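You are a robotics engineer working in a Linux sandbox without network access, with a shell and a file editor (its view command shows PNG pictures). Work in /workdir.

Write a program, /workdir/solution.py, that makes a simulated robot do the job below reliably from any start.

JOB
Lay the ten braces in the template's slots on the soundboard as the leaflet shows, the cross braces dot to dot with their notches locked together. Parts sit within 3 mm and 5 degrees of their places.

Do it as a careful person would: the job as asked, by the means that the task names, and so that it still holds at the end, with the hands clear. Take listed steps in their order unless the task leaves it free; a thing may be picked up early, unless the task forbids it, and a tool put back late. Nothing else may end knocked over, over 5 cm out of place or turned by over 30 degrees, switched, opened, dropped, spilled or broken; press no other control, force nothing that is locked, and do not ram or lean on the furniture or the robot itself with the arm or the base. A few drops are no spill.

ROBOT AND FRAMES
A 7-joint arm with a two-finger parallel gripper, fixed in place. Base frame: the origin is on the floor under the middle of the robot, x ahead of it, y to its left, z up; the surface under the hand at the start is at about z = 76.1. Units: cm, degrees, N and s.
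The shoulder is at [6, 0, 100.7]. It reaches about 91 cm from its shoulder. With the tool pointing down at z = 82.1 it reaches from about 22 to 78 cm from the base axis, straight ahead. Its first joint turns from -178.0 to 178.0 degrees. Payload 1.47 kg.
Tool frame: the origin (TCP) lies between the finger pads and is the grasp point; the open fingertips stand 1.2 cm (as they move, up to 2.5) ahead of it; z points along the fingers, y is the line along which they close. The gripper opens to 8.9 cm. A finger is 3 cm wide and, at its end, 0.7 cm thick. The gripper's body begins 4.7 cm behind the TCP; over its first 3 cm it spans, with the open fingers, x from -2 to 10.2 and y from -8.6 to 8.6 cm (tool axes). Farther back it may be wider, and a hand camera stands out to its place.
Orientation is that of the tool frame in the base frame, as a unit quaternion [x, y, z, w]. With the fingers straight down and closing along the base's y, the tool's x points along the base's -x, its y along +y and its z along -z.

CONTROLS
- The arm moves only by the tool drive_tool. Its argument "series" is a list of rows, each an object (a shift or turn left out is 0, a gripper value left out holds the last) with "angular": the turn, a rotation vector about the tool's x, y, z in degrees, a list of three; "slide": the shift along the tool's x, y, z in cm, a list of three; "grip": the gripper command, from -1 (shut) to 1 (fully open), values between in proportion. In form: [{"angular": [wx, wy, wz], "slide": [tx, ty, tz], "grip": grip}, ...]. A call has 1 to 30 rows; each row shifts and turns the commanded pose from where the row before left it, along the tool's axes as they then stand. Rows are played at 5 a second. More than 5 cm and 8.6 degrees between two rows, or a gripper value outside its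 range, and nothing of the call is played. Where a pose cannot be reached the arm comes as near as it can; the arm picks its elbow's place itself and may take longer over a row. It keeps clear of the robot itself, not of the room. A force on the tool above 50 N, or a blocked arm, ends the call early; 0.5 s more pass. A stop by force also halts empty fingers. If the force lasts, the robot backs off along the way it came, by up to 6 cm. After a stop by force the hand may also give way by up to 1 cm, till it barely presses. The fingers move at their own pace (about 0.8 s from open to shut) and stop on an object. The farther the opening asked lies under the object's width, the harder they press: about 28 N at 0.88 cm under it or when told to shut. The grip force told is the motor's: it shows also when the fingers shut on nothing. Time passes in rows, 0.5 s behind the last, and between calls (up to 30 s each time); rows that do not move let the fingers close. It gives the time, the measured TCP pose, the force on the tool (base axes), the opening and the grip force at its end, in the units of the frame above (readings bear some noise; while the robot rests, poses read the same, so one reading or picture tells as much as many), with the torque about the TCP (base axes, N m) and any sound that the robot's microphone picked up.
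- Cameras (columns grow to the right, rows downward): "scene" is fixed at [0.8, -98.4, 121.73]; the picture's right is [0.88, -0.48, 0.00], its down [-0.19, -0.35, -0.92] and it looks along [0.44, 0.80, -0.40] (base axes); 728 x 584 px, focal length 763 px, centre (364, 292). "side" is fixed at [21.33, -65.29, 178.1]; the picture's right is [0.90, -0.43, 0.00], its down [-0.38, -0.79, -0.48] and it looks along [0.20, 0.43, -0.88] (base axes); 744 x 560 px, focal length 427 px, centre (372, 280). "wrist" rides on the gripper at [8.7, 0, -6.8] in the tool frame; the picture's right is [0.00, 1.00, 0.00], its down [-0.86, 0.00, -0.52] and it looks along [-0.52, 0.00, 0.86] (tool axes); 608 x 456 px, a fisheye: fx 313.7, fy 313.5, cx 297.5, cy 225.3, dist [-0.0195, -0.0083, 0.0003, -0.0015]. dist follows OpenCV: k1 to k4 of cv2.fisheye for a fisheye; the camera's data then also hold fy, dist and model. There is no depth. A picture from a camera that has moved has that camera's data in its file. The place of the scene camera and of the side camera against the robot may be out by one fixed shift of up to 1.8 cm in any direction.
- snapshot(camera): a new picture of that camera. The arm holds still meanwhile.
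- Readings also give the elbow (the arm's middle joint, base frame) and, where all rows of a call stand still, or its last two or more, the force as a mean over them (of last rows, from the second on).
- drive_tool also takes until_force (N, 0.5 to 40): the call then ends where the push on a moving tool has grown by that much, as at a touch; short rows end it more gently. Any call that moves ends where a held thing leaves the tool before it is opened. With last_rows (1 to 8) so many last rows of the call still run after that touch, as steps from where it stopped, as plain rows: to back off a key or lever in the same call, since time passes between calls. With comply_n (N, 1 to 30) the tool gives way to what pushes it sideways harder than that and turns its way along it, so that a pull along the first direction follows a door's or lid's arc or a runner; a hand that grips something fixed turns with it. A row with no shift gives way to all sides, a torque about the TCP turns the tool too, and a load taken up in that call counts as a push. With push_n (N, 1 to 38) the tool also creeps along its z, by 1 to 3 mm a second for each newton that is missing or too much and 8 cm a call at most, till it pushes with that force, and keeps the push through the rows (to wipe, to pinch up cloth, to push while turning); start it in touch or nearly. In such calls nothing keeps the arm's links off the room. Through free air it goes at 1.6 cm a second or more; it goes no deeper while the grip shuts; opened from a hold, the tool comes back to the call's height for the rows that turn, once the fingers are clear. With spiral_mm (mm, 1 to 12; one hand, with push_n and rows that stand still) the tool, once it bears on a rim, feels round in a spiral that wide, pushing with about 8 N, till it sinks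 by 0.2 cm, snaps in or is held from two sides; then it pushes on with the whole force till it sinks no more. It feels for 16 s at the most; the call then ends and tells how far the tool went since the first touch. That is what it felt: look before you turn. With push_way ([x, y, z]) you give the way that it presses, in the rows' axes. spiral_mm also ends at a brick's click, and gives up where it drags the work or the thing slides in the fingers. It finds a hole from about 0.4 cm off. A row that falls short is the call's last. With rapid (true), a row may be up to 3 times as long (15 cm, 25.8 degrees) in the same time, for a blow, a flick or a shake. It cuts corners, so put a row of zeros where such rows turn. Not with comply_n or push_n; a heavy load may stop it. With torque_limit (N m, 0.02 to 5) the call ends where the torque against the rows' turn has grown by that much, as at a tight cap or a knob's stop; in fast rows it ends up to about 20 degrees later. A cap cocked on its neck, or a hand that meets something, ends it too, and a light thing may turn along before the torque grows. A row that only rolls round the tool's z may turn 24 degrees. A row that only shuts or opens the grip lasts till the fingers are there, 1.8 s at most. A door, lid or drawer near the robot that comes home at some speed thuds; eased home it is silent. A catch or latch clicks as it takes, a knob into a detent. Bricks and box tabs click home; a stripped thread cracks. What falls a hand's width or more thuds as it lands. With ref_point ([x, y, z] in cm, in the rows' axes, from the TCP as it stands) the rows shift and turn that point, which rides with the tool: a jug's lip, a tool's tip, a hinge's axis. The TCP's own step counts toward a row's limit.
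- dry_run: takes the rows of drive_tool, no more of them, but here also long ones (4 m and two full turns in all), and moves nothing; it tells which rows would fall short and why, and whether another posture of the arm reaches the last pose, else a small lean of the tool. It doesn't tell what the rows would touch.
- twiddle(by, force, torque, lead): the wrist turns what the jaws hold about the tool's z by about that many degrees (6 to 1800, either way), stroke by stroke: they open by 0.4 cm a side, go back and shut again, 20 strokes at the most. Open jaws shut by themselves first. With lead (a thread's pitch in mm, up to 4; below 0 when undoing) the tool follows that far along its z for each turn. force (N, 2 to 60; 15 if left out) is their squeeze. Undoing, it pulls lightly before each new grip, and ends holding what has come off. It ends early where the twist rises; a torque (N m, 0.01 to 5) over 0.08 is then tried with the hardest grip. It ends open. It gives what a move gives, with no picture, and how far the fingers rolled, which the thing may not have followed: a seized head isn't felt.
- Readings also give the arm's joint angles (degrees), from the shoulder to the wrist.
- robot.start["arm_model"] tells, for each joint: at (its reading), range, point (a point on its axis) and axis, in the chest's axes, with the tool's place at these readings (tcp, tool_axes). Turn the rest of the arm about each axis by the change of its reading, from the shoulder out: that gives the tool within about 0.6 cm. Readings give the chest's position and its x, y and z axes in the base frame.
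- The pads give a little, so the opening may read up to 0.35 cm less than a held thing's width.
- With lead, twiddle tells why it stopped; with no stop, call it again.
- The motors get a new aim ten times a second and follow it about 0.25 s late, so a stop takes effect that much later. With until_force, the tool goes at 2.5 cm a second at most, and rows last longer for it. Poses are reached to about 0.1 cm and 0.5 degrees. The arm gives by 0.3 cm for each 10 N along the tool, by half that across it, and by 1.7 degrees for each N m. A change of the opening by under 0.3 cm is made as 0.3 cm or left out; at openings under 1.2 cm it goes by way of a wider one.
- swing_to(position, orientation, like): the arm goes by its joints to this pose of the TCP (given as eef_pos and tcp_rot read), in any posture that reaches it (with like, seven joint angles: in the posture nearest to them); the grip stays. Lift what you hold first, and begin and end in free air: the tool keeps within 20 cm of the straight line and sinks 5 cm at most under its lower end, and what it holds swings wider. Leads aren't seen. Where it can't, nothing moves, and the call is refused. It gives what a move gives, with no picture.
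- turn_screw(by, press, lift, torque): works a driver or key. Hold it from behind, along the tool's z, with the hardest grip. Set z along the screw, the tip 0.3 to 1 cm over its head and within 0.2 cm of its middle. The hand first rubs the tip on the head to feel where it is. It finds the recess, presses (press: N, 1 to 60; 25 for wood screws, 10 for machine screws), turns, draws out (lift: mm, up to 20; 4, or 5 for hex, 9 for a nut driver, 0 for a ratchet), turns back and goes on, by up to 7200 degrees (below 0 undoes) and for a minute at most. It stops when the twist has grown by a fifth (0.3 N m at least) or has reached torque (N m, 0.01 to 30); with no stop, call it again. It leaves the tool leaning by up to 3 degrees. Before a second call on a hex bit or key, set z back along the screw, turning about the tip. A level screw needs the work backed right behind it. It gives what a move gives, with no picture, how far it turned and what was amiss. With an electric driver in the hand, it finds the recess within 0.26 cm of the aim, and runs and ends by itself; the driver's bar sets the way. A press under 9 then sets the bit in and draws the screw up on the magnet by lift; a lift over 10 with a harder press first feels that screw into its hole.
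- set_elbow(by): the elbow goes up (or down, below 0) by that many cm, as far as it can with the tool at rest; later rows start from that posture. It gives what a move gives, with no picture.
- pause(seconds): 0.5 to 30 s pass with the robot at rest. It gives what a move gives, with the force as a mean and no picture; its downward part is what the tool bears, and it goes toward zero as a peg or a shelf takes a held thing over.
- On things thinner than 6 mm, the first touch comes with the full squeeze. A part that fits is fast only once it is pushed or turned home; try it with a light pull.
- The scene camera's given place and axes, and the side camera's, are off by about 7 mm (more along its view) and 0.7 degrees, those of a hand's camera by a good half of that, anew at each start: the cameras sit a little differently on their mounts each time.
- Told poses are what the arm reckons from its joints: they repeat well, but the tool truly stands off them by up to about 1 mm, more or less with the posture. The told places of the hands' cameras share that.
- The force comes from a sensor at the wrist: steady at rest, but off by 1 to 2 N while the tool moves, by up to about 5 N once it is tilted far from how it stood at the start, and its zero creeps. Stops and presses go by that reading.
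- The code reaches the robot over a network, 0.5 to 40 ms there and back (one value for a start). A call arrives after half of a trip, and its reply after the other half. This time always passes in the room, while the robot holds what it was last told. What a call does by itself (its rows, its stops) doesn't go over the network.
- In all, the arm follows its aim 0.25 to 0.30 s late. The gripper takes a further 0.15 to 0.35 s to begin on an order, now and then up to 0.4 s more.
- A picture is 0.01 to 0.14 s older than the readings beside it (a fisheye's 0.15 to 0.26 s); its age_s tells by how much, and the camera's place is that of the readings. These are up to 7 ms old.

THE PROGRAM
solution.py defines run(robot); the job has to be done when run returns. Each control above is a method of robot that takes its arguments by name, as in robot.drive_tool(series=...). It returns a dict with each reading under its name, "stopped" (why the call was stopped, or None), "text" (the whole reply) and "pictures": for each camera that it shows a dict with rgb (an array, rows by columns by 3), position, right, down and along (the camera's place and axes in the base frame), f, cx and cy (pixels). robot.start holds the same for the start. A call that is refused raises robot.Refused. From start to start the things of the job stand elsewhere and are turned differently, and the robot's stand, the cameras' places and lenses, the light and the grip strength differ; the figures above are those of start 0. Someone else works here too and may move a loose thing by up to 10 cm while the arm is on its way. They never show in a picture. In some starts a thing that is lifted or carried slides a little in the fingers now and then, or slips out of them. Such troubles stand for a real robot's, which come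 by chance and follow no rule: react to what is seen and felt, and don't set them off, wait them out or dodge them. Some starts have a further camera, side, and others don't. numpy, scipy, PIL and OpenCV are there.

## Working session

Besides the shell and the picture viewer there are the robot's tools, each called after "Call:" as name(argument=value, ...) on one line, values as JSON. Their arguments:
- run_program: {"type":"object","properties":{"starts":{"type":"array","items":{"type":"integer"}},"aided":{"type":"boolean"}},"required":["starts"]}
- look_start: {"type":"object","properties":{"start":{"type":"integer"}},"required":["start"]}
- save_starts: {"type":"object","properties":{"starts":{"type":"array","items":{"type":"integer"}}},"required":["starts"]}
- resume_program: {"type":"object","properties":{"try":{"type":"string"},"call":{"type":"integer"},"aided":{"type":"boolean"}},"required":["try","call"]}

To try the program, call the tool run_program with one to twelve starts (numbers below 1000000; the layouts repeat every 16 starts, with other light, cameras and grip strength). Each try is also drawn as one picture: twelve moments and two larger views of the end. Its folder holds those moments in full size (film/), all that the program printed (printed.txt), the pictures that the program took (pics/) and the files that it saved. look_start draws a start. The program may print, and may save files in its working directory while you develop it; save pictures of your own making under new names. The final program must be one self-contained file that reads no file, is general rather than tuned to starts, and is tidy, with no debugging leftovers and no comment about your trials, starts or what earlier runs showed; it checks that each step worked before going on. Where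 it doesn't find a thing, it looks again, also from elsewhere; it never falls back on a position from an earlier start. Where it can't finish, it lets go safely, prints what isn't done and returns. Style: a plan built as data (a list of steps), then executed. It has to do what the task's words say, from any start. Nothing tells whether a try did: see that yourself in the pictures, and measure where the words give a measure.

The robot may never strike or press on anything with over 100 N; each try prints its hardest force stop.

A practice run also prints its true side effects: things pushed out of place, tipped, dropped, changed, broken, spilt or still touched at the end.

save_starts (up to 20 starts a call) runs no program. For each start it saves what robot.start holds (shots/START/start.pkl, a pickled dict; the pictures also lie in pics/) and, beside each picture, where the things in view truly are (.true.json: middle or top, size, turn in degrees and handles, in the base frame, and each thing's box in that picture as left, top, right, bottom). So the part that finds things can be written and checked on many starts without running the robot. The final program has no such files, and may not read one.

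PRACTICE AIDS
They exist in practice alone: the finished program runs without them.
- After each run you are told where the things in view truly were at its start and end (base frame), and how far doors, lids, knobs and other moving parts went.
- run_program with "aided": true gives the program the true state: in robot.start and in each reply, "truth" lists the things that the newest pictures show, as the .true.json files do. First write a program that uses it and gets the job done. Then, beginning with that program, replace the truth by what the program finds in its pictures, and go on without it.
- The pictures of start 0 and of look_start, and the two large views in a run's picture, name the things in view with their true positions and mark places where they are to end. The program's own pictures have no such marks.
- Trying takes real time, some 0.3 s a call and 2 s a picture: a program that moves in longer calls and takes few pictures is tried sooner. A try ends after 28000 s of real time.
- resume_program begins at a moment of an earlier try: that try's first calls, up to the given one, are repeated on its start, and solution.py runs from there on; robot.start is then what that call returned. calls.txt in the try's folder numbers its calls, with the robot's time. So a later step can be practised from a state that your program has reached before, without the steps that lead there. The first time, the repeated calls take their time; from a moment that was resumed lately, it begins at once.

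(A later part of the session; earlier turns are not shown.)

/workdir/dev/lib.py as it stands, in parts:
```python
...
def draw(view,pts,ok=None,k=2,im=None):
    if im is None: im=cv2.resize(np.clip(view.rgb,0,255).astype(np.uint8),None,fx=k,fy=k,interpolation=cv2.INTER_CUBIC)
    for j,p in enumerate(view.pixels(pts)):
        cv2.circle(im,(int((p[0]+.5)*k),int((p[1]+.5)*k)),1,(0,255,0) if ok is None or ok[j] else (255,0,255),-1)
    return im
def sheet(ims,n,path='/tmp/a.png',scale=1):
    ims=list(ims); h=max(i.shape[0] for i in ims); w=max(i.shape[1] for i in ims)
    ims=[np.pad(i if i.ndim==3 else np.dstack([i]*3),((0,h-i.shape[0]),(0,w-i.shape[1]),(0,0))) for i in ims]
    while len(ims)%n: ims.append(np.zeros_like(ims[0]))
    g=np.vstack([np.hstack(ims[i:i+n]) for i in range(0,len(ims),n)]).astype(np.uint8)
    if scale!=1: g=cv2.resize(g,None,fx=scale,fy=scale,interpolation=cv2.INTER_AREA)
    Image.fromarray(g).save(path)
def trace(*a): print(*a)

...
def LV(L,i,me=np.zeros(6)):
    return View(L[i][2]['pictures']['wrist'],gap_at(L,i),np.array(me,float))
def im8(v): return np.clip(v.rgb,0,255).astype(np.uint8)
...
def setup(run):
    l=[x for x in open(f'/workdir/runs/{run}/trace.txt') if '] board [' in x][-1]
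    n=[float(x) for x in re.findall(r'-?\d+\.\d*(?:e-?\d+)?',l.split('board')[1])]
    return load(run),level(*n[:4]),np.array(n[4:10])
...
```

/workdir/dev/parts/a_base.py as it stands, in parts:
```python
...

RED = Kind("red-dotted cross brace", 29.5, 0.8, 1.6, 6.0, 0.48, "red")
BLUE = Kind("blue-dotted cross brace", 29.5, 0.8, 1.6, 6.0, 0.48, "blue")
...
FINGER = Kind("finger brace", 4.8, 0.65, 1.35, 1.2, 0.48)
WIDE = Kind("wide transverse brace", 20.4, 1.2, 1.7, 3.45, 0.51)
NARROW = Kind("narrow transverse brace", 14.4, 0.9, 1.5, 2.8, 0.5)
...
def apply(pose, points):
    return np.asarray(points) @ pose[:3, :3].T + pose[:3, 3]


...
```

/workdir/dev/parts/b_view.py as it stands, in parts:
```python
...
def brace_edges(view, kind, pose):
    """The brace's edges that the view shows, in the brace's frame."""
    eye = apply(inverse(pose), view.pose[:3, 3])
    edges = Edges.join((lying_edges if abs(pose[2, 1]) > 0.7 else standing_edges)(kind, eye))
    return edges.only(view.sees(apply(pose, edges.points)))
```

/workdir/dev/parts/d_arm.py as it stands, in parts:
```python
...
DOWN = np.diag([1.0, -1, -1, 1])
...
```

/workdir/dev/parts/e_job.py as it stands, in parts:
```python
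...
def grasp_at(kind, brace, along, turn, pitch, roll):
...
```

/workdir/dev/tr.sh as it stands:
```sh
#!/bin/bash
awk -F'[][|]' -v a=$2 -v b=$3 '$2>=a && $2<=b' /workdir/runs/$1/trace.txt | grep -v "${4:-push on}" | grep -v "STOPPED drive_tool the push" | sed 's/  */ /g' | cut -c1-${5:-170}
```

```bash
cd /workdir; cat dev/downs.py; for s in 0 1 3 4 5 6 12 15; do echo "--- $s"; grep DOWN runs/017_start$s/trace.txt | sed 's/  */ /g' | awk '{ $2=""; print }' | sed 's/-dotted cross brace//; s/ transverse brace//; s/ brace//' | cut -c1-80 | grep -v " [1-5] \[" | head -24; done
```

```text
exec(open('/workdir/dev/lib.py').read())
import collections
res=collections.defaultdict(list)
for d in sorted(sum((glob.glob(f'/workdir/runs/{p}_start*') for p in sys.argv[1:]),[])):
    L=load(d.split('/')[-1]); zg=None
    for l in open(d+'/trace.txt'):
        m=re.match(r'\[(\d+)\|',l)
        if not m: continue
        i=int(m[1])
        if '] closed' in l:
            r=L[i][2]; zg=r['eef_pos'][2] if abs(Rotation.from_quat(r['tcp_rot']).as_matrix()[2,2])>0.999 else None
        if '] DOWN' in l and zg:
            n=[float(x) for x in l.split('[')[2].split(']')[0].split()]
            res[l.split()[2]].append((round(L[i][2]['eef_pos'][2]-zg-2.1,2),n[2]))
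for k,v in res.items(): print(k,' '.join(f'{a:.2f}' for a,b in sorted(v)))
--- 0
[40|12]  red 0 [ 0.019 0.018 -0.049 -0.122 -0.053 0.168] [-0.7, 0.0, 0.6] [-0.03
[64|18]  blue 0 [-0.022 0.041 0.812 0.021 -0.04 0.027] [-0.4, -0.4, -0.3] [0.06,
[120|35]  blue 0 [-0.022 0.003 0.654 0.278 0.365 -0.143] [0.5, 0.1, 0.3] [0.05, 
[192|60]  blue 0 [-0.036 -0.009 0.433 0.167 -0.195 0.08 ] [-0.2, 0.2, 0.7] [0.01
[246|76]  blue 0 [-0.023 -0.02 0.483 -0.103 0.139 0.073] [-0.2, 0.0, 0.9] [0.0, 
[300|92]  blue 0 [-0.021 0.022 0.483 0.045 0.072 0.218] [-0.1, -0.2, 0.4] [0.04,
--- 1
[43|13]  red 0 [ 0.03 0.045 0.223 0.006 -0.458 0.083] [-0.4, -0.4, 1.1] [0.05, -
[77|23]  blue 0 [ 0.002 0.063 0.004 -0.051 -0.01 -0.031] [0.2, -0.1, 0.8] [-0.08
[102|29]  long tone bar 0 [ 0.036 0.015 0.025 -0.125 -0.004 -0.163] [0.2, -0.1, 
[136|39]  short tone bar 0 [-0.005 0.059 0.002 0.323 0.012 -0.156] [0.2, 0.2, 1.
[159|45]  finger 0 [-0.025 0.001 -0.009 -0.176 -0.152 0.209] [-0.1, 0.0, 0.6] [0
[182|51]  finger 0 [ 0.032 -0.042 0.451 -0.04 0.107 -0.128] [-0.1, 0.0, 0.2] [0.
[240|69]  finger 0 [ 0.019 0.07 0.431 -0.208 0.001 0.155] [-0.2, -0.2, -0.1] [0.
[294|85]  finger 0 [ 0.047 -0.03 0.462 0.049 0.389 0.16 ] [-0.4, 0.1, 0.8] [-0.0
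[324|94]  finger 0 [-0.001 -0.008 0.421 -0.147 -0.097 -0.093] [-0.3, -0.2, 0.4] 
[359|105]  finger 0 [ 0.074 0.013 0.253 0.016 -0.139 0.093] [-0.1, 0.2, 0.7] [-0
[419|124]  finger 0 [-0.029 -0.007 0.431 -0.174 0.015 -0.077] [0.0, 0.3, 0.2] [-
[454|135]  wide 0 [ 0.049 0.001 0.016 0.461 -0.071 -0.331] [-0.4, 0.0, 0.1] [0.0
[500|148]  narrow 0 [ 0.016 -0.057 0.435 -0.149 0.145 0.224] [-0.1, -0.1, 0.2] [
--- 3
[44|14]  red 0 [ 0.066 0.044 0.202 -0.061 -0.107 -0.232] [-0.3, -0.3, 1.1] [-0.1
[98|30]  red 0 [ 0.009 0.009 0.001 -0.088 0.008 -0.068] [-0.3, 0.2, 0.5] [-0.07,
[124|37]  blue 0 [-0.093 0.011 -0.018 -0.095 0.043 -0.099] [0.2, -0.2, 0.7] [0.0
[147|43]  long tone bar 0 [ 0.104 0.058 0.08 -0.062 -0.181 -0.076] [-0.3, -0.1, 
[173|50]  short tone bar 0 [ 0.036 0.055 0.032 0.237 0.022 -0.455] [-0.1, -0.2, 
[198|57]  finger 0 [ 0.019 0.057 0.42 -0.118 -0.062 -0.234] [0.1, -0.5, -0.2] [0
[231|67]  finger 0 [ 0.004 0.059 0.411 0.082 -0.284 -0.325] [-0.4, -0.1, 0.1] [0
[265|77]  finger 0 [ 0.085 -0.021 0.413 -0.158 -0.109 0.026] [-0.6, -0.1, 0.2] [
[321|94]  finger 0 [-0.058 -0.02 -0. -0.069 -0.105 0.251] [-0.4, -0.2, -0.1] [0.
[344|100]  wide 0 [ 0.04 0.027 -0.048 0.149 0.037 -0.128] [-0.1, -0.2, -0.4] [0.
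[369|107]  narrow 0 [ 0.055 0.025 -0.024 -0.365 -0.044 -0.22 ] [0.1, 0.5, -0.7] 
--- 4
[46|15]  red 0 [ 0.193 0.042 0.322 -0.129 -0.334 0.211] [-0.3, -0.3, 1.5] [-0.01
[96|32]  blue 0 [-0.062 0.032 -0.027 -0.155 0.217 -0.335] [0.2, 0.4, 0.2] [0.07,
[119|38]  long tone bar 0 [ 0.028 -0.044 -0.029 -0.184 -0.111 0.082] [-0.1, -0.3
[151|47]  short tone bar 0 [ 0.089 -0.012 0.008 0.478 -0.038 0.036] [-0.3, -0.2,
[174|53]  finger 0 [ 0.056 0.034 0.401 -0.131 -0.11 0.136] [0.0, -0.1, 0.5] [0.0
[236|73]  finger 0 [ 0.094 0.019 0.441 -0.042 -0.001 0.042] [-0.4, -0.1, 0.4] [0
[290|89]  finger 0 [ 0.013 -0.089 0.431 0.159 0.186 -0.084] [-0.2, -0.3, 0.6] [0
[323|99]  finger 0 [ 0.048 0.007 0.421 -0.063 -0.005 0.16 ] [0.1, -0.3, 0.4] [0.
[377|115]  finger 0 [ 0.077 0.043 0.411 0.076 -0.229 0.194] [0.0, -0.4, 0.5] [0.
[431|131]  finger 0 [ 0.038 -0.012 0.411 0.039 0.178 0.254] [0.0, -0.3, 0.7] [0.
[493|151]  finger 0 [-0.008 0.007 0.391 -0.013 0.083 -0.128] [0.0, -0.1, 0.6] [0
[530|163]  finger 0 [ 0.039 -0.007 0.391 -0.211 0.01 -0.041] [-0.1, -0.7, 1.2] [
[595|184]  finger 0 [ 0.057 0.049 0.431 0.179 -0.067 -0.112] [0.1, -0.1, 1.3] [0
[623|192]  finger 0 [ 0.024 -0.017 0.428 -0.148 0.138 0.205] [-0.2, -0.4, 1.0] [
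[668|208]  wide 0 [-0.007 0.009 -0.006 0. 0.018 -0.151] [-0.5, -0.6, 0.8] [0.13,
[691|214]  narrow 0 [-0.03 -0.022 0.422 0.178 0.017 0.177] [-0.2, -0.3, 1.2] [0.
--- 5
[43|12]  red 0 [ 0.079 0.023 0.196 0.029 -0.358 -0.063] [0.1, -0.2, 1.2] [-0.1, 
[76|22]  blue 0 [ 0.035 0.011 -0.027 -0.055 0.013 0.093] [0.4, 0.0, 0.6] [0.04, 
[101|29]  long tone bar 0 [ 0.068 0.031 0.001 -0.103 -0.056 -0.192] [0.5, -0.5, 
[139|38]  short tone bar 0 [ 0.026 -0.004 -0.014 0.182 -0.034 -0.065] [0.0, -0.2
[162|44]  finger 0 [ 0.087 -0.046 0.431 0.237 0.055 0.15 ] [0.0, -0.3, 0.3] [0.0
[197|55]  finger 0 [-0.018 0.03 0.431 -0.012 0.057 -0.07 ] [0.0, -0.4, 0.5] [0.0
[253|71]  finger 0 [-0.028 0.047 0.421 -0.136 0.292 -0.042] [0.2, -0.3, 1.0] [0.
[313|89]  finger 0 [ 0.03 0.043 0.431 0.428 -0.048 0.053] [0.1, -0.2, 0.5] [0.02
[383|112]  finger 0 [-0.025 -0.012 0.431 -0.281 0.189 -0.453] [0.4, 0.0, 0.6] [0
[418|123]  finger 0 [ 0.061 -0.035 0.451 -0.272 0.058 0.046] [-0.3, 0.0, 1.2] [0
[446|131]  finger 0 [-0.013 -0.024 0.421 -0.171 0.063 0.066] [0.1, -0.1, 0.9] [0
[510|152]  finger 0 [ 0.105 0.05 0.41 0.05 -0.165 -0.213] [0.0, 0.1, 1.1] [0.0, 
[566|169]  finger 0 [ 0.008 0.011 0.41 0.033 -0.152 0.18 ] [-0.2, -0.1, 1.1] [-0
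[622|186]  finger 0 [ 0.055 0.067 0.431 -0.07 0.314 0.056] [0.2, 0.1, 1.3] [-0.0
[684|206]  finger 0 [-0.027 0.053 0.441 0.045 -0.059 0.156] [-0.3, -0.2, 1.3] [0
--- 6
[44|13]  red 0 [ 0.028 -0.04 0.311 -0.056 -0.303 -0.163] [-0.1, -0.3, 1.0] [0.02
[92|30]  blue 0 [ 0.055 0.076 -0.027 0.284 -0.099 -0.29 ] [-0.3, 0.1, 0.9] [-0.0
[118|37]  long tone bar 0 [-0.002 0.033 -0.015 0.102 0.253 -0.155] [-0.2, -0.1, 
[146|44]  short tone bar 0 [-0.032 0.014 -0.015 -0.028 0.282 0.085] [-0.3, 0.0, 
[169|50]  finger 0 [-0.001 0.002 0.442 -0.005 0.187 0.051] [-0.1, -0.1, 0.7] [0.
[223|66]  finger 0 [ 0.038 -0.018 0.421 -0.175 0.095 0.167] [0.2, -0.3, 0.8] [0.
[258|77]  finger 0 [-0.052 0.011 -0.009 0.108 0.297 0.071] [0.1, 0.1, 0.5] [-0.0
[281|83]  finger 0 [ 0.044 0.032 0.401 -0.236 0.061 -0.125] [0.1, 0.0, 0.8] [-0.
[316|94]  finger 0 [ 0.082 0.001 0.451 -0.116 -0.196 0.156] [0.6, -0.1, 0.8] [-0
[352|105]  wide 0 [-0.078 0.022 0.038 0.111 0.308 -0.049] [0.6, 0.1, 1.6] [-0.05
[377|112]  narrow 0 [-0.032 0.058 0. -0.165 0. -0.108] [0.2, -0.3, 1.0] [0.0, 0.
--- 12
[51|16]  red 0 [-0.01 0.044 -0.137 -0.173 -0.127 -0.175] [-0.6, 0.3, 0.7] [-0.07
[81|25]  blue 0 [-0.083 -0.004 -0.017 0.393 0.08 0.204] [0.2, 0.1, 0.2] [0.05, 0
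[104|31]  long tone bar 0 [ 0.056 0. -0.058 -0.137 -0.057 0.011] [0.3, 0.1, 0.2]
[128|37]  short tone bar 0 [ 0.047 0.017 -0.074 -0.157 0.216 0.137] [0.1, 0.0, 0
[151|43]  finger 0 [ 0.025 0.007 -0.019 0.01 0.197 0.183] [-0.1, 0.1, 0.9] [0.04
[175|49]  finger 0 [ 0.001 0.01 0.321 0.194 -0.045 0.208] [0.1, 0.0, 0.2] [0.01,
[222|65]  finger 0 [ 0.013 0.05 0.4 0.022 0.06 -0.169] [-0.1, 0.1, 0.5] [-0.03, 
[282|84]  finger 0 [ 0.083 0.033 0.391 -0.059 -0.175 -0.018] [0.0, 0.2, 1.0] [-0
[314|94]  finger 0 [-0.031 0.006 0.381 0.032 0.066 0.188] [-0.2, 0.2, 0.2] [-0.0
[353|107]  wide 0 [ 0.039 0.057 -0.006 0.073 -0.079 0.24 ] [0.2, 0.3, 0.6] [-0.0
[378|114]  narrow 0 [ 0.038 0.027 0.352 0.111 -0.254 -0.075] [0.0, 0.3, 0.8] [-0
[436|132]  narrow 0 [-0.069 0.043 0.378 -0.151 -0.064 -0.003] [0.8, 0.7, 0.6] [-
--- 15
[51|16]  red 0 [ 0.054 -0.037 0.452 0. -0.109 0.203] [0.2, 0.1, 0.4] [-0.02, 0.0
[99|33]  blue 0 [-0.017 0.054 0.673 0.175 -0.006 -0.039] [0.3, 0.2, 0.4] [-0.02,
[129|42]  long tone bar 0 [-0.032 -0.046 0.385 -0.364 0.071 -0.091] [0.0, 0.6, 0
[158|50]  short tone bar 0 [ 0.031 -0.018 -0.018 0.076 0.119 0.002] [0.3, 0.0, 0
[187|59]  finger 0 [ 0.084 0.008 0.43 0.079 0.202 -0.136] [0.0, -0.1, 0.6] [0.02
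[223|70]  finger 0 [-0.064 0.026 -0.019 0.006 -0.223 0.144] [-0.1, -0.2, 0.7] [0
[247|76]  finger 0 [0.056 0.071 0.431 0.014 0.12 0.121] [0.1, 0.1, 0.6] [-0.02, 
[289|89]  finger 0 [ 0.034 0.04 0.491 -0.128 0.234 0.01 ] [0.2, -0.2, 0.4] [0.04
[322|99]  wide 0 [ 0.107 0.042 0.001 -0.068 -0.215 0.043] [0.4, -0.2, 0.5] [0.03
[347|106]  narrow 0 [-0.035 -0.002 -0.026 0.125 0.099 -0.32 ] [0.2, 0.0, 0.6] [0
```

```bash
cd /workdir && dev/tr.sh 017_start5 145 262 "board seen\|same" 190 | head -120
```

```text
[147|40] identify finger brace True [ 25.198 -38.852 73.848] 76.4 {back:1.00 foot:0.20 front:1.00 side:1.00}
[147|40] grasp 0.08 True [ 0. 0. -3.22 0. 0. 0. ] [ 0. 0. -180.] [-63.704 14.143 0. 136.622 0.005 29.234 39.885]
[150|41] identify finger brace True [ 25.221 -38.816 73.848] 76.39 {back:1.00 foot:1.00 front:1.00 side:1.00}
[152|41] closed None 0.64 [ 0.033 -0.007 -0.012 -0.019 -0.161 -0.213] [-0.1, -0.2, 0.6]
[153|42] held [-0.066 -0.025 0. 0. -0. 0.011] {back:0.00 foot:1.00 front:1.00 side:0.92}
[161|44] hover error [-0.023 -0.056 0.813 0.173 0.011 0.188] ends -0.048 -0.063 resid [-0.041 0.055 0.067 0.139 0.162 -0.134]
[162|44] DOWN finger brace 0 [ 0.087 -0.046 0.431 0.237 0.055 0.15 ] [0.0, -0.3, 0.3] [0.05, 0.0, 0.0]
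[166|46] hover error [-0.028 -0.053 0.774 0.172 -0.009 0.213] ends -0.044 -0.062 resid [-0.047 0.077 0.127 0.187 -0.01 -0.183]
[167|46] DOWN finger brace 1 [ 0.084 -0.037 0.43 0.223 0.037 0.181] [0.1, -0.3, 0.6] [0.06, 0.01, 0.0]
[171|48] hover error [-0.027 -0.138 0.734 0.183 -0.039 0.184] ends -0.13 -0.145 resid [-0.011 0.152 0.17 0.168 0.033 -0.196]
[173|49] hover error [-0.033 0.008 0.947 0.178 0.004 -0.318] ends -0.005 0.021 resid [-0.042 0.155 0.115 0.332 0.066 0.113]
[174|49] DOWN finger brace 2 [-0.011 0.051 -0.03 0.251 0.069 -0.423] [0.4, -0.3, 0.7] [0.03, 0.05, 0.0]
[178|50] seated [ 0.065 -0.016 0.07 0. 0.01 -0.536] {back:1.00 foot:0.00 front:1.00 side:1.00}
[178|50] ===== finger brace 268.4
[178|50] grasp 0.06 True [ 0. 0. -3.22 0. 0. 0. ] [ -0. -0. -180.] [-54.475 30.083 0. 110.826 0.003 39.09 30.095]
[182|51] identify finger brace True [ 37.614 -44.423 73.848] 95.41 {back:0.00 foot:1.00 front:1.00 side:1.00}
[182|51] grasp 0.06 True [ 0. 0. -3.22 0. 0. 0. ] [ 0. -0. -180.] [-54.56 30.216 0. 110.599 0.003 39.183 30.024]
[185|52] identify finger brace True [ 37.558 -44.396 73.848] 95.47 {back:1.00 foot:1.00 front:1.00 side:1.00}
[187|52] closed None 0.64 [-0.018 0.016 -0.092 -0.077 -0.085 -0.043] [0.0, -0.2, 0.8]
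[188|53] held [-0.057 -0.022 0. -0. -0. -0.107] {back:0.00 foot:1.00 front:1.00 side:1.00}
[196|55] hover error [-0.018 0.008 0.84 0.041 0.053 -0.002] ends 0.008 0.008 resid [-0.012 0.007 0.072 0.029 -0.036 -0.029]
[197|55] DOWN finger brace 0 [-0.018 0.03 0.431 -0.012 0.057 -0.07 ] [0.0, -0.4, 0.5] [0.07, -0.01, 0.0]
[201|57] hover error [-0.038 -0.015 0.778 0.036 0.061 -0.024] ends -0.016 -0.014 resid [-0.043 0.016 0.119 0.018 -0.055 0.031]
[202|57] DOWN finger brace 1 [ 0.006 0.016 0.42 0.006 0.063 -0.063] [-0.1, -0.1, 0.8] [0.01, -0.02, 0.0]
[206|59] hover error [-0.003 0.021 0.767 0.035 0.097 0.008] ends 0.021 0.02 resid [ 0.015 -0.025 0.12 0.043 -0.075 0.001]
[207|59] DOWN finger brace 2 [-0.03 0.005 0.391 -0.003 0.085 -0.054] [0.1, 0.0, 0.8] [0.0, 0.03, 0.0]
[211|61] hover error [-0.059 -0.049 0.852 0.037 0.057 -0.01 ] ends -0.05 -0.049 resid [-0.066 0.056 0.073 0.036 -0.096 0.002]
[212|61] DOWN finger brace 3 [ 0.069 -0.014 0.421 -0.001 0.045 -0.062] [0.2, -0.2, 1.1] [0.02, 0.03, 0.0]
[216|63] hover error [-0.04 0.006 0.786 0.044 0.072 -0.003] ends 0.006 0.006 resid [-0.015 -0.011 0.102 0.039 -0.031 0.029]
[217|63] DOWN finger brace 4 [-0.018 0.048 0.411 0.004 0.086 -0.035] [0.1, -0.2, 0.9] [0.03, 0.0, 0.0]
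[221|65] hover error [ 0.02 0.033 0.805 0.015 0.064 -0.017] ends 0.033 0.034 resid [ 0.003 -0.029 0.099 0.055 -0.101 -0.015]
[222|65] DOWN finger brace 5 [ 0.075 0.006 0.391 0.077 0.035 -0.068] [0.2, -0.2, 1.4] [0.01, 0.0, 0.0]
[224|66] TROUBLE it did not go into its slot
[224|66] set down [33.346 16.104 73.847] -164.93260348900245
[230|66] set [ 0.002 0.008 -0.001 -0.045 0.341 0.114]
[232|66] grasp 0.03 True [ 0. 0. -3.22 0. 0. 0. ] [ -0. -0. -180.] [ 30.499 -3.128 0. 160.17 0.007 22.956 15.418]
[237|67] identify finger brace True [33.252 16.009 73.848] -164.82 {back:1.00 foot:0.40 front:1.00 side:1.00}
[237|67] grasp 0.03 True [ 0. 0. -3.22 0. 0. 0. ] [ -0. 0. -180.] [ 30.438 -3.343 0. 160.422 0.007 22.919 15.243]
[240|68] identify finger brace True [33.224 15.99 73.848] -164.72 {back:1.00 foot:0.00 front:1.00 side:1.00}
[242|68] closed None 0.64 [ 0.018 -0.006 -0.062 0.341 0.046 0.217] [0.2, -0.2, 0.3]
[243|69] held [-0.042 -0.041 0. 0. 0. -0.202] {back:0.00 foot:1.00 front:1.00 side:0.50}
[252|71] hover error [-0.045 0.023 0.846 -0.154 0.258 0.002] ends 0.023 0.023 resid [-0.026 -0.004 0.06 -0.158 -0.266 -0.078]
[253|71] DOWN finger brace 0 [-0.028 0.047 0.421 -0.136 0.292 -0.042] [0.2, -0.3, 1.0] [0.05, 0.01, 0.0]
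[257|73] hover error [-0.05 0.021 0.769 -0.138 0.254 0.02 ] ends 0.022 0.02 resid [-0.042 -0.019 0.124 -0.154 -0.256 -0.038]
[258|73] DOWN finger brace 1 [-0.005 0.043 0.431 -0.119 0.29 -0.06 ] [0.4, -0.7, 1.0] [0.09, 0.06, 0.0]
[262|75] hover error [-0.033 0.039 0.722 -0.134 0.264 0.018] ends 0.04 0.038 resid [-0.011 -0.051 0.183 -0.13 -0.248 -0.013]
```

```bash
cd /workdir && for s in 017_start5 017_start4 015_start7 015_start8 015_start9; do echo $s; grep -E "\] held|=====" runs/$s/trace.txt | sed 's/  */ /g' | cut -c1-130 | head -22; done
```

```text
017_start5
[21|7] ===== red-dotted cross brace 33.8
[31|10] held [ 0.05 -0.049 0.001 -0. -0. -0.143] {dot:1.00 side:0.81}
[57|17] ===== blue-dotted cross brace 96.4
[67|20] held [ 0.015 -0.05 0.001 -0. -0. -0.087] {dot:1.00 side:0.89}
[80|23] ===== long tone bar 132.9
[90|26] held [ 0.012 -0.055 0.001 -0. -0. -0.037] {back:0.00 front:1.00 side:0.90}
[105|30] ===== short tone bar 165.6
[127|35] held [ 0.056 -0.032 0.001 -0. -0. -0.05 ] {back:0.00 front:1.00 side:0.91}
[143|39] ===== finger brace 222.7
[153|42] held [-0.066 -0.025 0. 0. -0. 0.011] {back:0.00 foot:1.00 front:1.00 side:0.92}
[178|50] ===== finger brace 268.4
[188|53] held [-0.057 -0.022 0. -0. -0. -0.107] {back:0.00 foot:1.00 front:1.00 side:1.00}
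[243|69] held [-0.042 -0.041 0. 0. 0. -0.202] {back:0.00 foot:1.00 front:1.00 side:0.50}
[301|86] held [-0.071 -0.041 0. -0. -0. -0.232] {back:0.00 foot:0.40 front:1.00 side:0.55}
[373|110] held [-0.042 -0.048 0. 0. 0. -0.116] {back:0.00 foot:1.00 front:1.00 side:0.53}
[399|118] ===== finger brace 583.3
[409|121] held [-0.087 -0.027 0. -0. -0. -0.017] {back:0.00 foot:1.00 front:1.00 side:0.67}
[427|126] ===== finger brace 621.6
[437|129] held [-0.025 -0.016 0. 0. -0. -0.15 ] {back:0.00 foot:1.00 front:1.00 side:0.81}
[499|149] held [-0.038 -0.056 0. 0. -0. 0.084] {back:0.00 foot:1.00 front:1.00 side:0.45}
[557|167] held [-0.068 -0.039 0. 0. 0. -0.435] {back:0.00 foot:1.00 front:1.00 side:0.53}
[611|183] held [-0.062 -0.051 0. 0. -0. -0.051] {back:0.00 foot:1.00 front:1.00 side:0.49}
017_start4
[21|7] ===== red-dotted cross brace 33.1
[31|10] held [ 0.02 -0.045 0. 0. -0. -0.196] {dot:1.00 side:0.92}
[72|26] ===== blue-dotted cross brace 92.7
[84|29] held [ 0.015 -0.048 0.001 0. -0. -0.19 ] {dot:1.00 side:0.93}
[100|33] ===== long tone bar 139.0
[110|36] held [-0. -0.042 0. 0. -0. -0.215] {back:0.00 front:1.00 side:0.89}
[123|39] ===== short tone bar 173.3
[137|43] held [ 0.044 -0.062 0.001 -0. 0. -0.198] {back:0.20 front:1.00 side:0.94}
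[155|48] ===== finger brace 221.9
[165|51] held [-0.075 -0.007 0. -0. 0. -1.003] {back:1.00 foot:0.00 front:1.00 side:0.73}
[227|71] held [-0.025 0. 0. -0. 0. -1.469] {back:1.00 foot:1.00 front:1.00 side:0.89}
[281|87] held [-0.038 -0.002 0. -0. 0. -1.292] {back:1.00 foot:1.00 front:1.00 side:0.90}
[304|94] ===== finger brace 411.0
[314|97] held [-0.007 -0.012 0. -0. 0. -0.992] {back:1.00 foot:1.00 front:1.00 side:0.81}
[368|113] held [-0.022 0.003 0. -0. 0. -1.302] {back:1.00 foot:1.00 front:1.00 side:0.75}
[422|129] held [-0.012 -0.054 0. -0. 0. 0.264] {back:1.00 foot:1.00 front:1.00 side:0.68}
[482|148] held [-0.026 -0.062 0. -0. 0. 0.405] {back:1.00 foot:1.00 front:1.00 side:0.56}
[511|158] ===== finger brace 659.0
[521|161] held [ 0.002 -0.055 0. -0. 0. 0.274] {back:1.00 foot:1.00 front:1.00 side:0.63}
[586|182] held [ 0.014 -0.058 0. -0. 0. 0.196] {back:1.00 foot:0.80 front:1.00 side:0.59}
[604|187] ===== finger brace 774.1
[614|190] held [-0.007 -0.002 0. 0. 0. -1.14 ] {back:1.00 foot:1.00 front:1.00 side:0.76}
015_start7
[21|7] ===== red-dotted cross brace 32.8
[35|11] held [ 0.017 -0.065 0.022 0. -0.017 -0.051] {dot:1.00 side:0.91}
[54|17] ===== blue-dotted cross brace 78.6
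[64|20] held [-0.013 -0.053 0.032 -0. -0.027 -0.019] {dot:1.00 side:0.91}
[77|23] ===== long tone bar 113.4
[87|26] held [ 0.001 -0.065 0.033 0.001 -0.012 -0.119] {front:1.00 side:0.89}
[100|29] ===== short tone bar 140.6
[114|33] held [-0.031 -0.062 0.042 0.001 0.001 -0.109] {back:1.00 front:1.00 side:0.94}
[128|36] ===== finger brace 175.6
[138|39] held [-0.008 -0.06 0.03 0. 0.02 0.023] {back:1.00 foot:1.00 front:1.00 side:0.60}
[151|42] ===== finger brace 202.3
[161|45] held [ 0.002 -0.07 0.032 0. 0.021 0.106] {back:1.00 foot:1.00 front:1.00 side:0.61}
[176|49] ===== finger brace 231.4
[198|55] held [ 0.038 -0.047 0.011 0. -0.004 -0.124] {back:0.00 foot:1.00 front:1.00 side:0.59}
[213|59] ===== finger brace 275.0
[223|62] held [-0.086 -0.064 0.007 0. -0.002 0.267] {back:1.00 foot:0.00 front:1.00 side:0.60}
[236|65] ===== wide transverse brace 303.7
[246|68] held [-0.005 -0.069 0.018 0.001 0.042 -0.014] {back:1.00 front:1.00 side:0.98}
[265|74] ===== narrow transverse brace 337.0
[275|77] held [ 0.008 -0.056 0.014 0. 0.007 -0.153] {back:1.00 foot:1.00 front:1.00 side:0.89}
[343|93] held [-0.012 -0.057 -0.007 0.001 0.017 -0.027] {back:1.00 foot:1.00 front:1.00 side:0.89}
[378|102] held [-0.023 -0.055 0.016 0. 0.007 -0.129] {back:1.00 foot:1.00 front:1.00 side:0.87}
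015_start8
[21|7] ===== red-dotted cross brace 33.1
[31|10] held [ 0.008 -0.081 -0.021 0. -0.007 0.114] {back:1.00 dot:1.00 side:0.93}
[45|13] ===== blue-dotted cross brace 70.2
[59|17] held [ 0.049 -0.079 -0.015 0. -0.003 0.022] {back:1.00 dot:1.00 side:0.93}
[88|27] ===== long tone bar 121.5
[98|30] held [ 0.04 -0.087 0.043 0. 0.031 0.055] {back:1.00 front:1.00 side:0.91}
[113|34] ===== short tone bar 150.8
[127|38] held [ 0.033 -0.084 -0.008 0. 0.004 0.127] {back:1.00 front:1.00 side:0.95}
[154|44] held [-0.002 -0.09 0.024 -0. 0.014 0.084] {back:1.00 front:1.00 side:0.90}
[167|47] ===== finger brace 215.8
[203|56] held [ 0.041 -0.095 -0.002 0. 0.002 0.516] {back:0.00 foot:1.00 front:1.00 side:0.68}
[216|59] ===== finger brace 271.5
[226|62] held [-0.04 -0.084 0.002 0. -0.002 0.756] {back:0.00 foot:1.00 front:1.00 side:0.54}
[239|65] ===== finger brace 300.6
[261|71] held [ 0.02 -0.098 0.021 0. 0.023 0.604] {back:0.80 foot:1.00 front:1.00 side:0.73}
[274|74] ===== finger brace 345.3
[361|95] held [ 0.03 -0.087 0.011 0. 0.001 0.673] {back:1.00 foot:1.00 front:1.00 side:0.56}
[374|98] ===== wide transverse brace 479.2
[384|101] held [ 0.075 -0.088 0.016 0. 0.094 0.179] {back:1.00 front:1.00 side:0.96}
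[397|104] ===== narrow transverse brace 508.4
[407|107] held [-0.012 -0.085 -0.03 0. 0.023 -0.012] {back:1.00 foot:1.00 front:1.00 side:0.90}
015_start9
[21|7] ===== red-dotted cross brace 32.7
[31|10] held [-0.014 -0.053 0.025 0. -0.023 -0.137] {dot:1.00 side:0.91}
[44|13] ===== blue-dotted cross brace 70.8
[54|16] held [-0.041 -0.068 -0.033 -0. 0.023 -0.133] {dot:1.00 side:0.93}
[84|27] ===== long tone bar 114.2
[94|30] held [ 0.034 -0.067 0.036 -0.001 -0.038 -0.278] {front:1.00 side:0.92}
[107|33] ===== short tone bar 142.7
[121|37] held [ 0.067 -0.072 0.015 0.002 0.032 -0.061] {back:1.00 front:1.00 side:0.91}
[134|40] ===== finger brace 178.0
[144|43] held [ 0.034 -0.071 0.013 0. 0.008 0.347] {back:1.00 foot:1.00 front:1.00 side:0.68}
[157|46] ===== finger brace 206.7
[179|52] held [ 0.003 -0.068 0.003 0. -0.004 0.259] {back:0.00 foot:1.00 front:1.00 side:0.60}
[192|55] ===== finger brace 248.4
[202|58] held [-0.002 -0.076 -0.006 0. -0.007 0.508] {back:1.00 foot:1.00 front:1.00 side:0.72}
[215|61] ===== finger brace 277.0
[235|67] held [-0.003 -0.056 0.025 0. 0.013 -0.042] {back:1.00 foot:1.00 front:1.00 side:0.57}
[248|70] ===== wide transverse brace 317.4
[258|73] held [ 0.005 -0.066 -0.006 0. 0.044 -0.184] {back:1.00 front:1.00 side:0.93}
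[271|76] ===== narrow transverse brace 345.4
[281|79] held [ 0.017 -0.081 0.024 0.001 -0.008 -0.184] {back:1.00 front:1.00 side:0.90}
```

```bash
cd /workdir && ls runs/015_start7 | head -20; ls runs/017_start5 | head; diff runs/015_start7/solution.py runs/017_start5/solution.py | cut -c1-200 | head -230
```

```text
calls.txt
film
film.png
log.pkl
pics
printed.txt
solution.py
trace.txt
calls.txt
film
film.png
log.pkl
pics
printed.txt
solution.py
trace.txt
169a170
> BODY_EDGE = (2.7, -4.55)
218c219,220
<         return inside & (ray[..., 2] > -0.345 * ray[..., 0])
---
>         body_x, body_z = BODY_EDGE
>         return inside & (ray[..., 2] * (eye[0] - body_x) > ray[..., 0] * (eye[2] - body_z))
304a307,309
> FIXED = 0.002
> 
> 
396c401
<     """The outline of a standing brace's top, as seen from the eye."""
---
>     """The outline of a standing brace's top as seen from the eye, less a side whose wall shows."""
406c411
<              for side in (1, -1)]
---
>              for side in (1, -1) if (side * eye[1] - kind.width / 2) / eye[2] < 0.03]
534c539
<             hidden |= ((z < eye[2]) & (np.abs(at[..., 0]) < LEAFLET_WIDTH / 2 + 1)
---
>             hidden |= ((z < eye[2]) & (np.abs(at[..., 0]) < LEAFLET_WIDTH / 2 + 1 + 0.08 * z)
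726c731
<     """How a brace of this kind may stand or lie where it was sighted."""
---
>     """How a brace of this kind may lie or stand where it was sighted."""
729,730c734,743
<     return ([place @ level(0, 0, 0, turn) for turn in ((0, 180) if kind.dot else (0,)) for place in places]
<             + [place @ toppling(kind, way) for place in places for way in (1, -1)])
---
>     return ([place @ toppling(kind, way) for place in places for way in (1, -1)]
>             + [place @ level(0, 0, 0, turn) for turn in ((0, 180) if kind.dot else (0,)) for place in places])
> 
> 
> def fit_on_table(view, kind, guess):
>     """Shifts and turns a standing or lying brace on the table till it fits the view."""
>     spread = (1, 1, FIXED, FIXED, FIXED, 5) if guess[2, 2] > 0.7 else (1, FIXED, 1, FIXED, 5, FIXED)
>     pose, shares = fit_brace(view, kind, guess, spread, (12, 7, 4, 2, 2))
>     if guess[2, 2] > 0.7 or shares.get("taper", 0) > 0.3: trace("  identify", kind.name, guess[2, 2] > 0.7, pose[:3, 3], round(heading(pose), 2), shares)  # DEV
>     return pose, shares
736,740c749,751
<         standing = guess[2, 2] > 0.7
<         spread = (1, 1, 0.03, 0.01, 0.01, 5) if standing else (1, 0.03, 1, 0.01, 5, 0.01)
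<         pose, shares = fit_brace(view, kind, guess, spread, (12, 7, 4, 2, 2))
<         trace("  identify", kind.name, standing, pose[:3, 3], round(heading(pose), 2), shares)  # DEV
<         if shares.get("side", 0) > 0.7 and min(shares.get("taper", 1), shares.get("dot", 1)) > 0.55:
---
>         pose, shares = fit_on_table(view, kind, guess)
>         shape_fits = shares.get("dot", 1) if guess[2, 2] > 0.7 else shares.get("taper", 0)
>         if shares["side"] > 0.7 and shape_fits > 0.55:
743c754
<             ends = [found[edges.tags == tag].mean() > 0.5 for tag in ("front", "back") if tag in shares]
---
>             ends = [max(shares[tag], found[edges.tags == tag].mean()) > 0.5 for tag in ("front", "back") if tag in shares]
761a773
> FELL_SHORT = "it fell short"
769,772d780
< class BoardMoved(Trouble):
<     """The template does not show where it was last seen."""
< 
< 
857c865
<     def swing(self, pose, joints):
---
>     def swing(self, joints):
858a867
>         pose = self.forward(joints)[0]
888c897
<                 return stopped or "fell short"
---
>                 return stopped or FELL_SHORT
919c928
<     in_hand_tip = (0.65 if upright and abs(pitch) < 7 else 0.3 if upright else 0.12) + FINGER_HALF_WIDTH * tilt[0]
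---
>     in_hand_tip = (0.75 if upright and abs(pitch) < 7 else 0.3 if upright else 0.12) + FINGER_HALF_WIDTH * tilt[0]
1025c1034
<     def swing(self, joints, pose=None):
---
>     def swing(self, joints):
1027c1036
<         stopped = self.check(self.arm.swing(self.arm.forward(joints)[0] if pose is None else pose, joints), since)
---
>         stopped = self.check(self.arm.swing(joints), since)
1030a1040,1049
>     def carry(self, joints):
>         """Goes the way of a swing, but gently."""
>         count = 2 + int(np.abs(joints - self.arm.joints).max() / 6)
>         stopped = self.move(*(self.arm.forward(stop)[0] for stop in np.linspace(self.arm.joints, joints, count)[1:]), step=2.4)
>         if stopped == FELL_SHORT:
>             trace("fell short", self.arm.joints, joints)  # DEV
>             self.swing(joints)
>         elif stopped:
>             raise Trouble(f"the arm was stopped on its way: {stopped}")
> 
1047c1066
<             self.swing(joints, pose if joints is goal else None)
---
>             (self.carry if self.held else self.swing)(joints)
1266c1285
<         pose, shares = fit_brace(view, self.held, view.tool @ self.in_hand, (0.2, 0.1, 0.02, 0.01, 0.05, 0.4), (5, 3, 2, 2))
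---
>         pose, shares = fit_brace(view, self.held, view.tool @ self.in_hand, (0.2, 0.1, FIXED, FIXED, FIXED, 0.4), (5, 3, 2, 2))
1273c1292
<         """Notes how the brace has slid in the fingers; tells whether it has stayed put, or all but."""
---
>         """Notes any small slide of the brace in the fingers; tells whether there was no larger one."""
1275,1276c1294
< 
<         def fit(spread, reaches):
---
>         for spread, reaches in (([FIXED] * 6, (2,)), ((0.3, 0.02, FIXED, FIXED, FIXED, 0.1), (6, 3, 2))):
1278,1289c1296,1300
<             return change, shares_of(self.marks, miss)
< 
<         change, shares = fit([0.002] * 6, (2,))
<         trace("  same", shares)  # DEV
<         for reaches in ((3, 2), (8, 4, 2), (16, 8, 4, 2), (32, 16, 8, 4, 2)):
<             if min(shares.values()) < 0.55:
<                 change, shares = fit((0.6, 0.02, 0.3, 0.01, 4, 0.1), reaches)
<                 trace("  slid", change, shares)  # DEV
<         if min(shares.values()) < 0.55:
<             return False
<         self.in_hand = nudged(self.in_hand, change)
<         return np.all(np.abs(change) < (0.15, 0.1, 0.1, 1, 0.5, 1))
---
>             trace("  same" if len(reaches) == 1 else "  slid", change, shares_of(self.marks, miss))  # DEV
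>             if min(shares_of(self.marks, miss).values()) > 0.5:
>                 self.in_hand = nudged(self.in_hand, change)
>                 return abs(change[0]) < 0.15
>         return False
1309,1310c1320,1321
<         again = identify(self.look(), kind, [brace])
<         if again is None:
---
>         again, shares = fit_on_table(self.look(), kind, brace)
>         if shares["side"] < 0.6:
1316a1328,1329
>             sighting.kind = next((other for other in KINDS if sighting.misfit(other) < 1
>                                   and abs(self.arm.gap - other.width) < 0.1), None)
1412,1414d1424
<         if self.marks:
<             self.measure_held(self.look())
<         tool = brace @ inverse(self.in_hand)
1461,1462d1470
<         if np.mean(miss < 1) < 0.55:
<             raise BoardMoved("the board is no longer where it was")
1465,1474d1472
<     def follow_board(self):
<         """Finds the board anew after it has been moved."""
<         held, views = self.held, self.views_over(self.board)
<         view = next(views)
<         guess = rough_board([view])
<         if guess is not None:
<             guess, _, share = fit_board([view, next(views)], guess, self.mount_error)
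<             if share > 0.4:
<                 self.board = guess
< 
1510c1508
<         for attempt, (x, y) in enumerate([(0, 0), (0, 0), (-0.06, 0), (0.06, 0), (0, 0.05), (0, -0.05), (-0.14, 0), (0.14, 0)]):
---
>         for attempt, (x, y) in enumerate([(0, 0), (0, 0), (-0.06, 0), (0.06, 0), (0, 0.05), (0, -0.05)]):
1524,1526c1522,1524
<             error = offset(board @ seat, self.arm.pose @ self.in_hand)
<             trace("DOWN", kind.name, attempt, error, self.arm.reading["ft_force"], self.arm.reading["wrist_torque"])  # DEV
<             if error[2] < 0.25:
---
>             error = offset(self.board @ seat, self.arm.pose @ self.in_hand)
>             trace("DOWN", kind.name, attempt, offset(board @ seat, self.arm.pose @ self.in_hand) * (1, 1, 0, 1, 1, 1) + error * (0, 0, 1, 0, 0, 0), self.arm.reading["ft_force"], self.arm.reading["wr
>             if error[2] < 0.15:
1552,1553d1549
<             except BoardMoved:
<                 self.follow_board()
```

```bash
cd /workdir && cat > /tmp/v.py <<'E'
exec(open('/workdir/dev/lib.py').read())
ims=[]
for run,calls in (('017_start5',(188,198)),('017_start4',(165,175))):
    L,B,me=setup(run)
    for c in calls:
        v=LV(L,c,me); k=4
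        im=cv2.resize(im8(v),None,fx=k,fy=k,interpolation=cv2.INTER_CUBIC)
        if c==calls[0]:
            g=grasp_at(FINGER,np.eye(4),0,0,0,0); pose=v.tool@g.in_hand
            e=brace_edges(v,FINGER,pose); im=draw(v,apply(pose,e.points),k=k,im=im)
        ims.append(im[90*k:290*k,215*k:380*k])
sheet(ims,4,scale=0.7)
E
python3 /tmp/v.py
```

```text
(no output)
```

View /tmp/a.png

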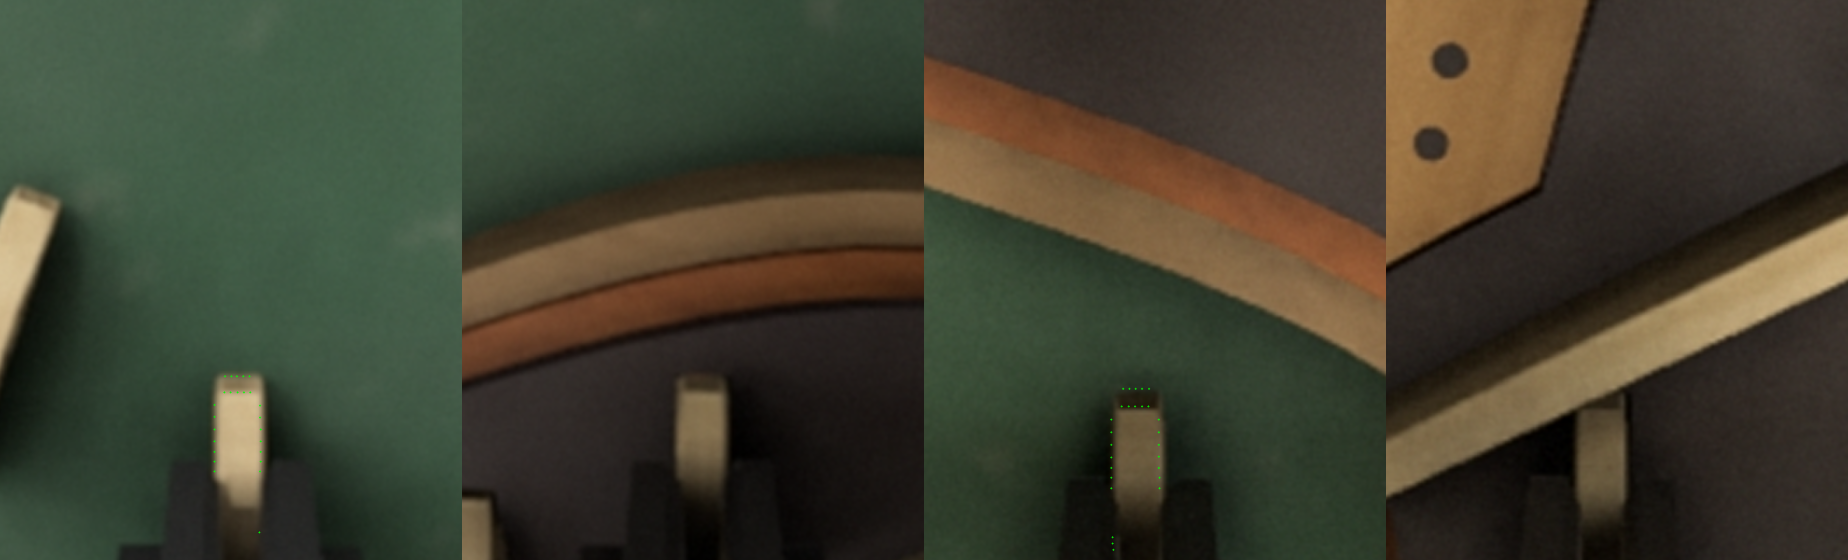

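```bash
cd /workdir && cat > dev/bias.py <<'E'
import re,glob,sys,numpy as np,collections
np.set_printoptions(suppress=True,linewidth=200,precision=3)
def vec(l): return np.array([float(x) for x in l.split('[')[2].split(']')[0].split()])
for p in sys.argv[1:]:
    R=collections.defaultdict(list); n=collections.Counter(); ok=collections.Counter(); H=collections.defaultdict(list)
    for d in sorted(glob.glob(f'/workdir/runs/{p}_start*')):
        for l in open(d+'/trace.txt'):
            if '] held' in l: h=vec(l)
            if '] DOWN' in l:
                k=l.split()[2]; last=vec(l)
                if ' 0 [' in l: n[k]+=1; ok[k]+=last[2]<0.15; H[k].append(h)
            if '] seated' in l: R[k].append((vec(l)-last)[[0,1,5]])
    print(p)
    for k in R: print(f' {k:8s} first {ok[k]}/{n[k]} seen-after minus reckoned',np.mean(R[k],0),np.std(R[k],0),'held',np.mean(H[k],0)[[0,1,5]],np.std(H[k],0)[[0,1,5]])
E
python3 dev/bias.py 014 015 017
```

```text
014
 red-dotted first 4/7 seen-after minus reckoned [-0.009 -0.011 -0.046] [0.033 0.022 0.06 ] held [-0.005 -0.039 -0.123] [0.053 0.013 0.094]
 blue-dotted first 2/5 seen-after minus reckoned [ 0.018 -0.022 -0.014] [0.045 0.043 0.132] held [ 0.017 -0.042 -0.144] [0.034 0.014 0.121]
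 long     first 5/6 seen-after minus reckoned [-0.018 -0.018  0.012] [0.035 0.057 0.078] held [ 0.012 -0.041 -0.104] [0.021 0.012 0.073]
 short    first 2/2 seen-after minus reckoned [-0.013 -0.029 -0.023] [0.014 0.    0.106] held [-0.007 -0.033 -0.075] [0.021 0.001 0.056]
 finger   first 4/5 seen-after minus reckoned [-0.     0.002 -0.519] [0.038 0.021 0.377] held [-0.028 -0.061  0.458] [0.033 0.018 0.171]
 wide     first 1/1 seen-after minus reckoned [-0.056 -0.005 -0.021] [0. 0. 0.] held [ 0.019 -0.057  0.026] [0. 0. 0.]
 narrow   first 1/1 seen-after minus reckoned [0.058 0.12  0.022] [0. 0. 0.] held [-0.021 -0.065  0.161] [0. 0. 0.]
015
 red-dotted first 3/8 seen-after minus reckoned [-0.021 -0.011 -0.084] [0.021 0.028 0.15 ] held [-0.004 -0.05  -0.092] [0.021 0.016 0.098]
 blue-dotted first 5/8 seen-after minus reckoned [ 0.003  0.006 -0.052] [0.024 0.014 0.137] held [-0.012 -0.052 -0.081] [0.036 0.014 0.085]
 long     first 6/8 seen-after minus reckoned [-0.027 -0.013 -0.082] [0.029 0.043 0.101] held [ 0.019 -0.051 -0.142] [0.038 0.019 0.121]
 short    first 6/8 seen-after minus reckoned [-0.042 -0.005 -0.043] [0.034 0.044 0.118] held [ 0.013 -0.055 -0.092] [0.031 0.018 0.105]
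 finger   first 23/30 seen-after minus reckoned [ 0.002 -0.003 -0.148] [0.03  0.042 0.465] held [-0.006 -0.052  0.057] [0.031 0.027 0.446]
 wide     first 4/6 seen-after minus reckoned [-0.034  0.024  0.005] [0.059 0.047 0.169] held [ 0.009 -0.053 -0.082] [0.032 0.026 0.134]
 narrow   first 6/9 seen-after minus reckoned [0.009 0.061 0.176] [0.034 0.062 0.074] held [-0.005 -0.052 -0.125] [0.022 0.021 0.096]
017
 red-dotted first 3/9 seen-after minus reckoned [ 0.01  -0.004 -0.059] [0.028 0.027 0.089] held [ 0.002 -0.036 -0.135] [0.032 0.017 0.094]
 blue-dotted first 6/12 seen-after minus reckoned [ 0.018 -0.02   0.031] [0.047 0.033 0.164] held [ 0.013 -0.039 -0.1  ] [0.024 0.014 0.138]
 long     first 6/7 seen-after minus reckoned [-0.026 -0.022  0.005] [0.033 0.035 0.143] held [ 0.019 -0.032 -0.188] [0.025 0.019 0.076]
 short    first 7/7 seen-after minus reckoned [-0.009 -0.021  0.061] [0.039 0.029 0.11 ] held [ 0.015 -0.039 -0.171] [0.045 0.024 0.088]
 finger   first 5/46 seen-after minus reckoned [ 0.07  -0.024  0.033] [0.052 0.034 0.471] held [-0.038 -0.032 -0.238] [0.036 0.018 0.482]
 wide     first 6/6 seen-after minus reckoned [-0.041 -0.025  0.077] [0.032 0.024 0.053] held [ 0.021 -0.031 -0.194] [0.034 0.019 0.068]
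 narrow   first 3/7 seen-after minus reckoned [0.031 0.067 0.221] [0.09  0.036 0.119] held [-0.036 -0.031 -0.195] [0.025 0.017 0.109]
```

```bash
cd /workdir && head -5 runs/017_start5/calls.txt | cut -c1-200; sed -n 196,199p runs/017_start5/calls.txt | cut -c1-200; cat > solution.py <<'E'
def run(robot):
    s = robot.start
    print(s["eef_pos"], s["ft_force"], s["wrist_torque"], s["time_s"])
    r = robot.drive_tool(series=[{}, {}], push_n=5, spiral_mm=2)
    print(r["text"])
    r = robot.pause(seconds=0.5)
    print(r["eef_pos"], r["ft_force"], r["wrist_torque"], r["time_s"])
    robot.snapshot(camera="wrist")
    robot.drive_tool(series=[{"grip": -0.6}])
    robot.drive_tool(series=[{"slide": [0, 0, -1]}] * 4)
    robot.snapshot(camera="wrist")
E
```

```text
1 4.2 s swing_to
2 5.3 s pause
3 5.3 s snapshot
4 7.4 s swing_to
5 8.4 s pause
196 293.7 s snapshot
197 295.8 s drive_tool
198 295.8 s snapshot
199 297.2 s drive_tool
```

Call:
resume_program(try="017_start5", call=197, aided=true)

```text
start 5: the program ran to its end; ended at 306 s after 6 calls; force stops 0; side effects: none; picture: runs/018_start5/film.png
truly, at the start (base frame, cm): red-dotted cross brace middle [42.1, 18.2, 74.8], turned -172.0 degrees; blue-dotted cross brace middle [41.0, 24.1, 74.8], turned -3.0 degrees; long tone bar middle [54.3, 35.0, 74.7], turned -36.0 degrees; short tone bar middle [56.1, -57.4, 74.7], turned -120.0 degrees; wide transverse brace middle [49.5, -37.8, 74.8], turned 2.0 degrees; narrow transverse brace middle [66.9, -49.8, 74.7], turned 103.0 degrees; finger brace middle [37.6, -44.4, 74.7], turned -84.0 degrees; finger brace middle [28.2, -45.8, 74.7], turned -88.0 degrees; finger brace middle [41.4, -47.1, 74.7], turned 72.0 degrees; finger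 brace middle [25.2, -38.8, 74.7], turned 77.0 degrees; leaflet middle [76.8, -18.8, 87.3], turned -84.0 degrees
truly, at the end (base frame, cm): red-dotted cross brace middle [39.2, -9.3, 76.9], turned -45.0 degrees; blue-dotted cross brace middle [43.8, -9.3, 76.9], turned -135.0 degrees; long tone bar middle [42.1, 3.1, 76.8], turned 21.0 degrees; short tone bar middle [37.9, 6.8, 76.8], turned 23.0 degrees; wide transverse brace middle [49.5, -37.8, 74.8], turned 2.0 degrees; narrow transverse brace middle [67.1, -49.8, 74.7], turned 103.0 degrees; finger brace middle [30.4, -4.9, 76.8], turned -165.0 degrees; finger brace middle [28.2, -45.8, 74.7], turned -88.0 degrees; finger brace middle [41.4, -47.1, 74.7], turned 72.0 degrees; finger brace middle [33.6, -8.0, 76.8], turned -165.0 degrees
[30.37, -5.01, 79.68] [0.0, -0.4, 0.5] [0.07, -0.01, 0.0] 295.8
time_s: 302.7
eef_pos: [30.35, -4.91, 79.24]
tcp_rot: [-0.128, 0.992, -0.003, 0.008]
ft_force: [-0.1, -1.5, 1.7]
mean force: [-0.33, -0.77, 5.05]
wrist_torque: [-0.01, 0.05, 0.03]
finger_gap: 0.64
finger_force: 26.9
joint angles: [-23.6, -24.1, 16.4, 173.5, 13.2, 29.5, 145.3]
elbow: [-0.19, 4.29, 129.51]
joints allow a turn about the tool's z of: [40.0, -360.0]
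the tool went since the first touch: [0.04, 0.06, -0.44]
chest position: [0.0, -0.0, 100.72]
chest axes: [[1.0, 0.0, 0.0], [0.0, 1.0, 0.0], [0.0, 0.0, 1.0]]
stopped in row 2: it sank and bears again, or is held from two sides; the commanded pose is now the measured one
[30.4, -4.9, 79.24] [0.1, -0.8, 0.9] [0.02, 0.02, 0.01] 303.7
```

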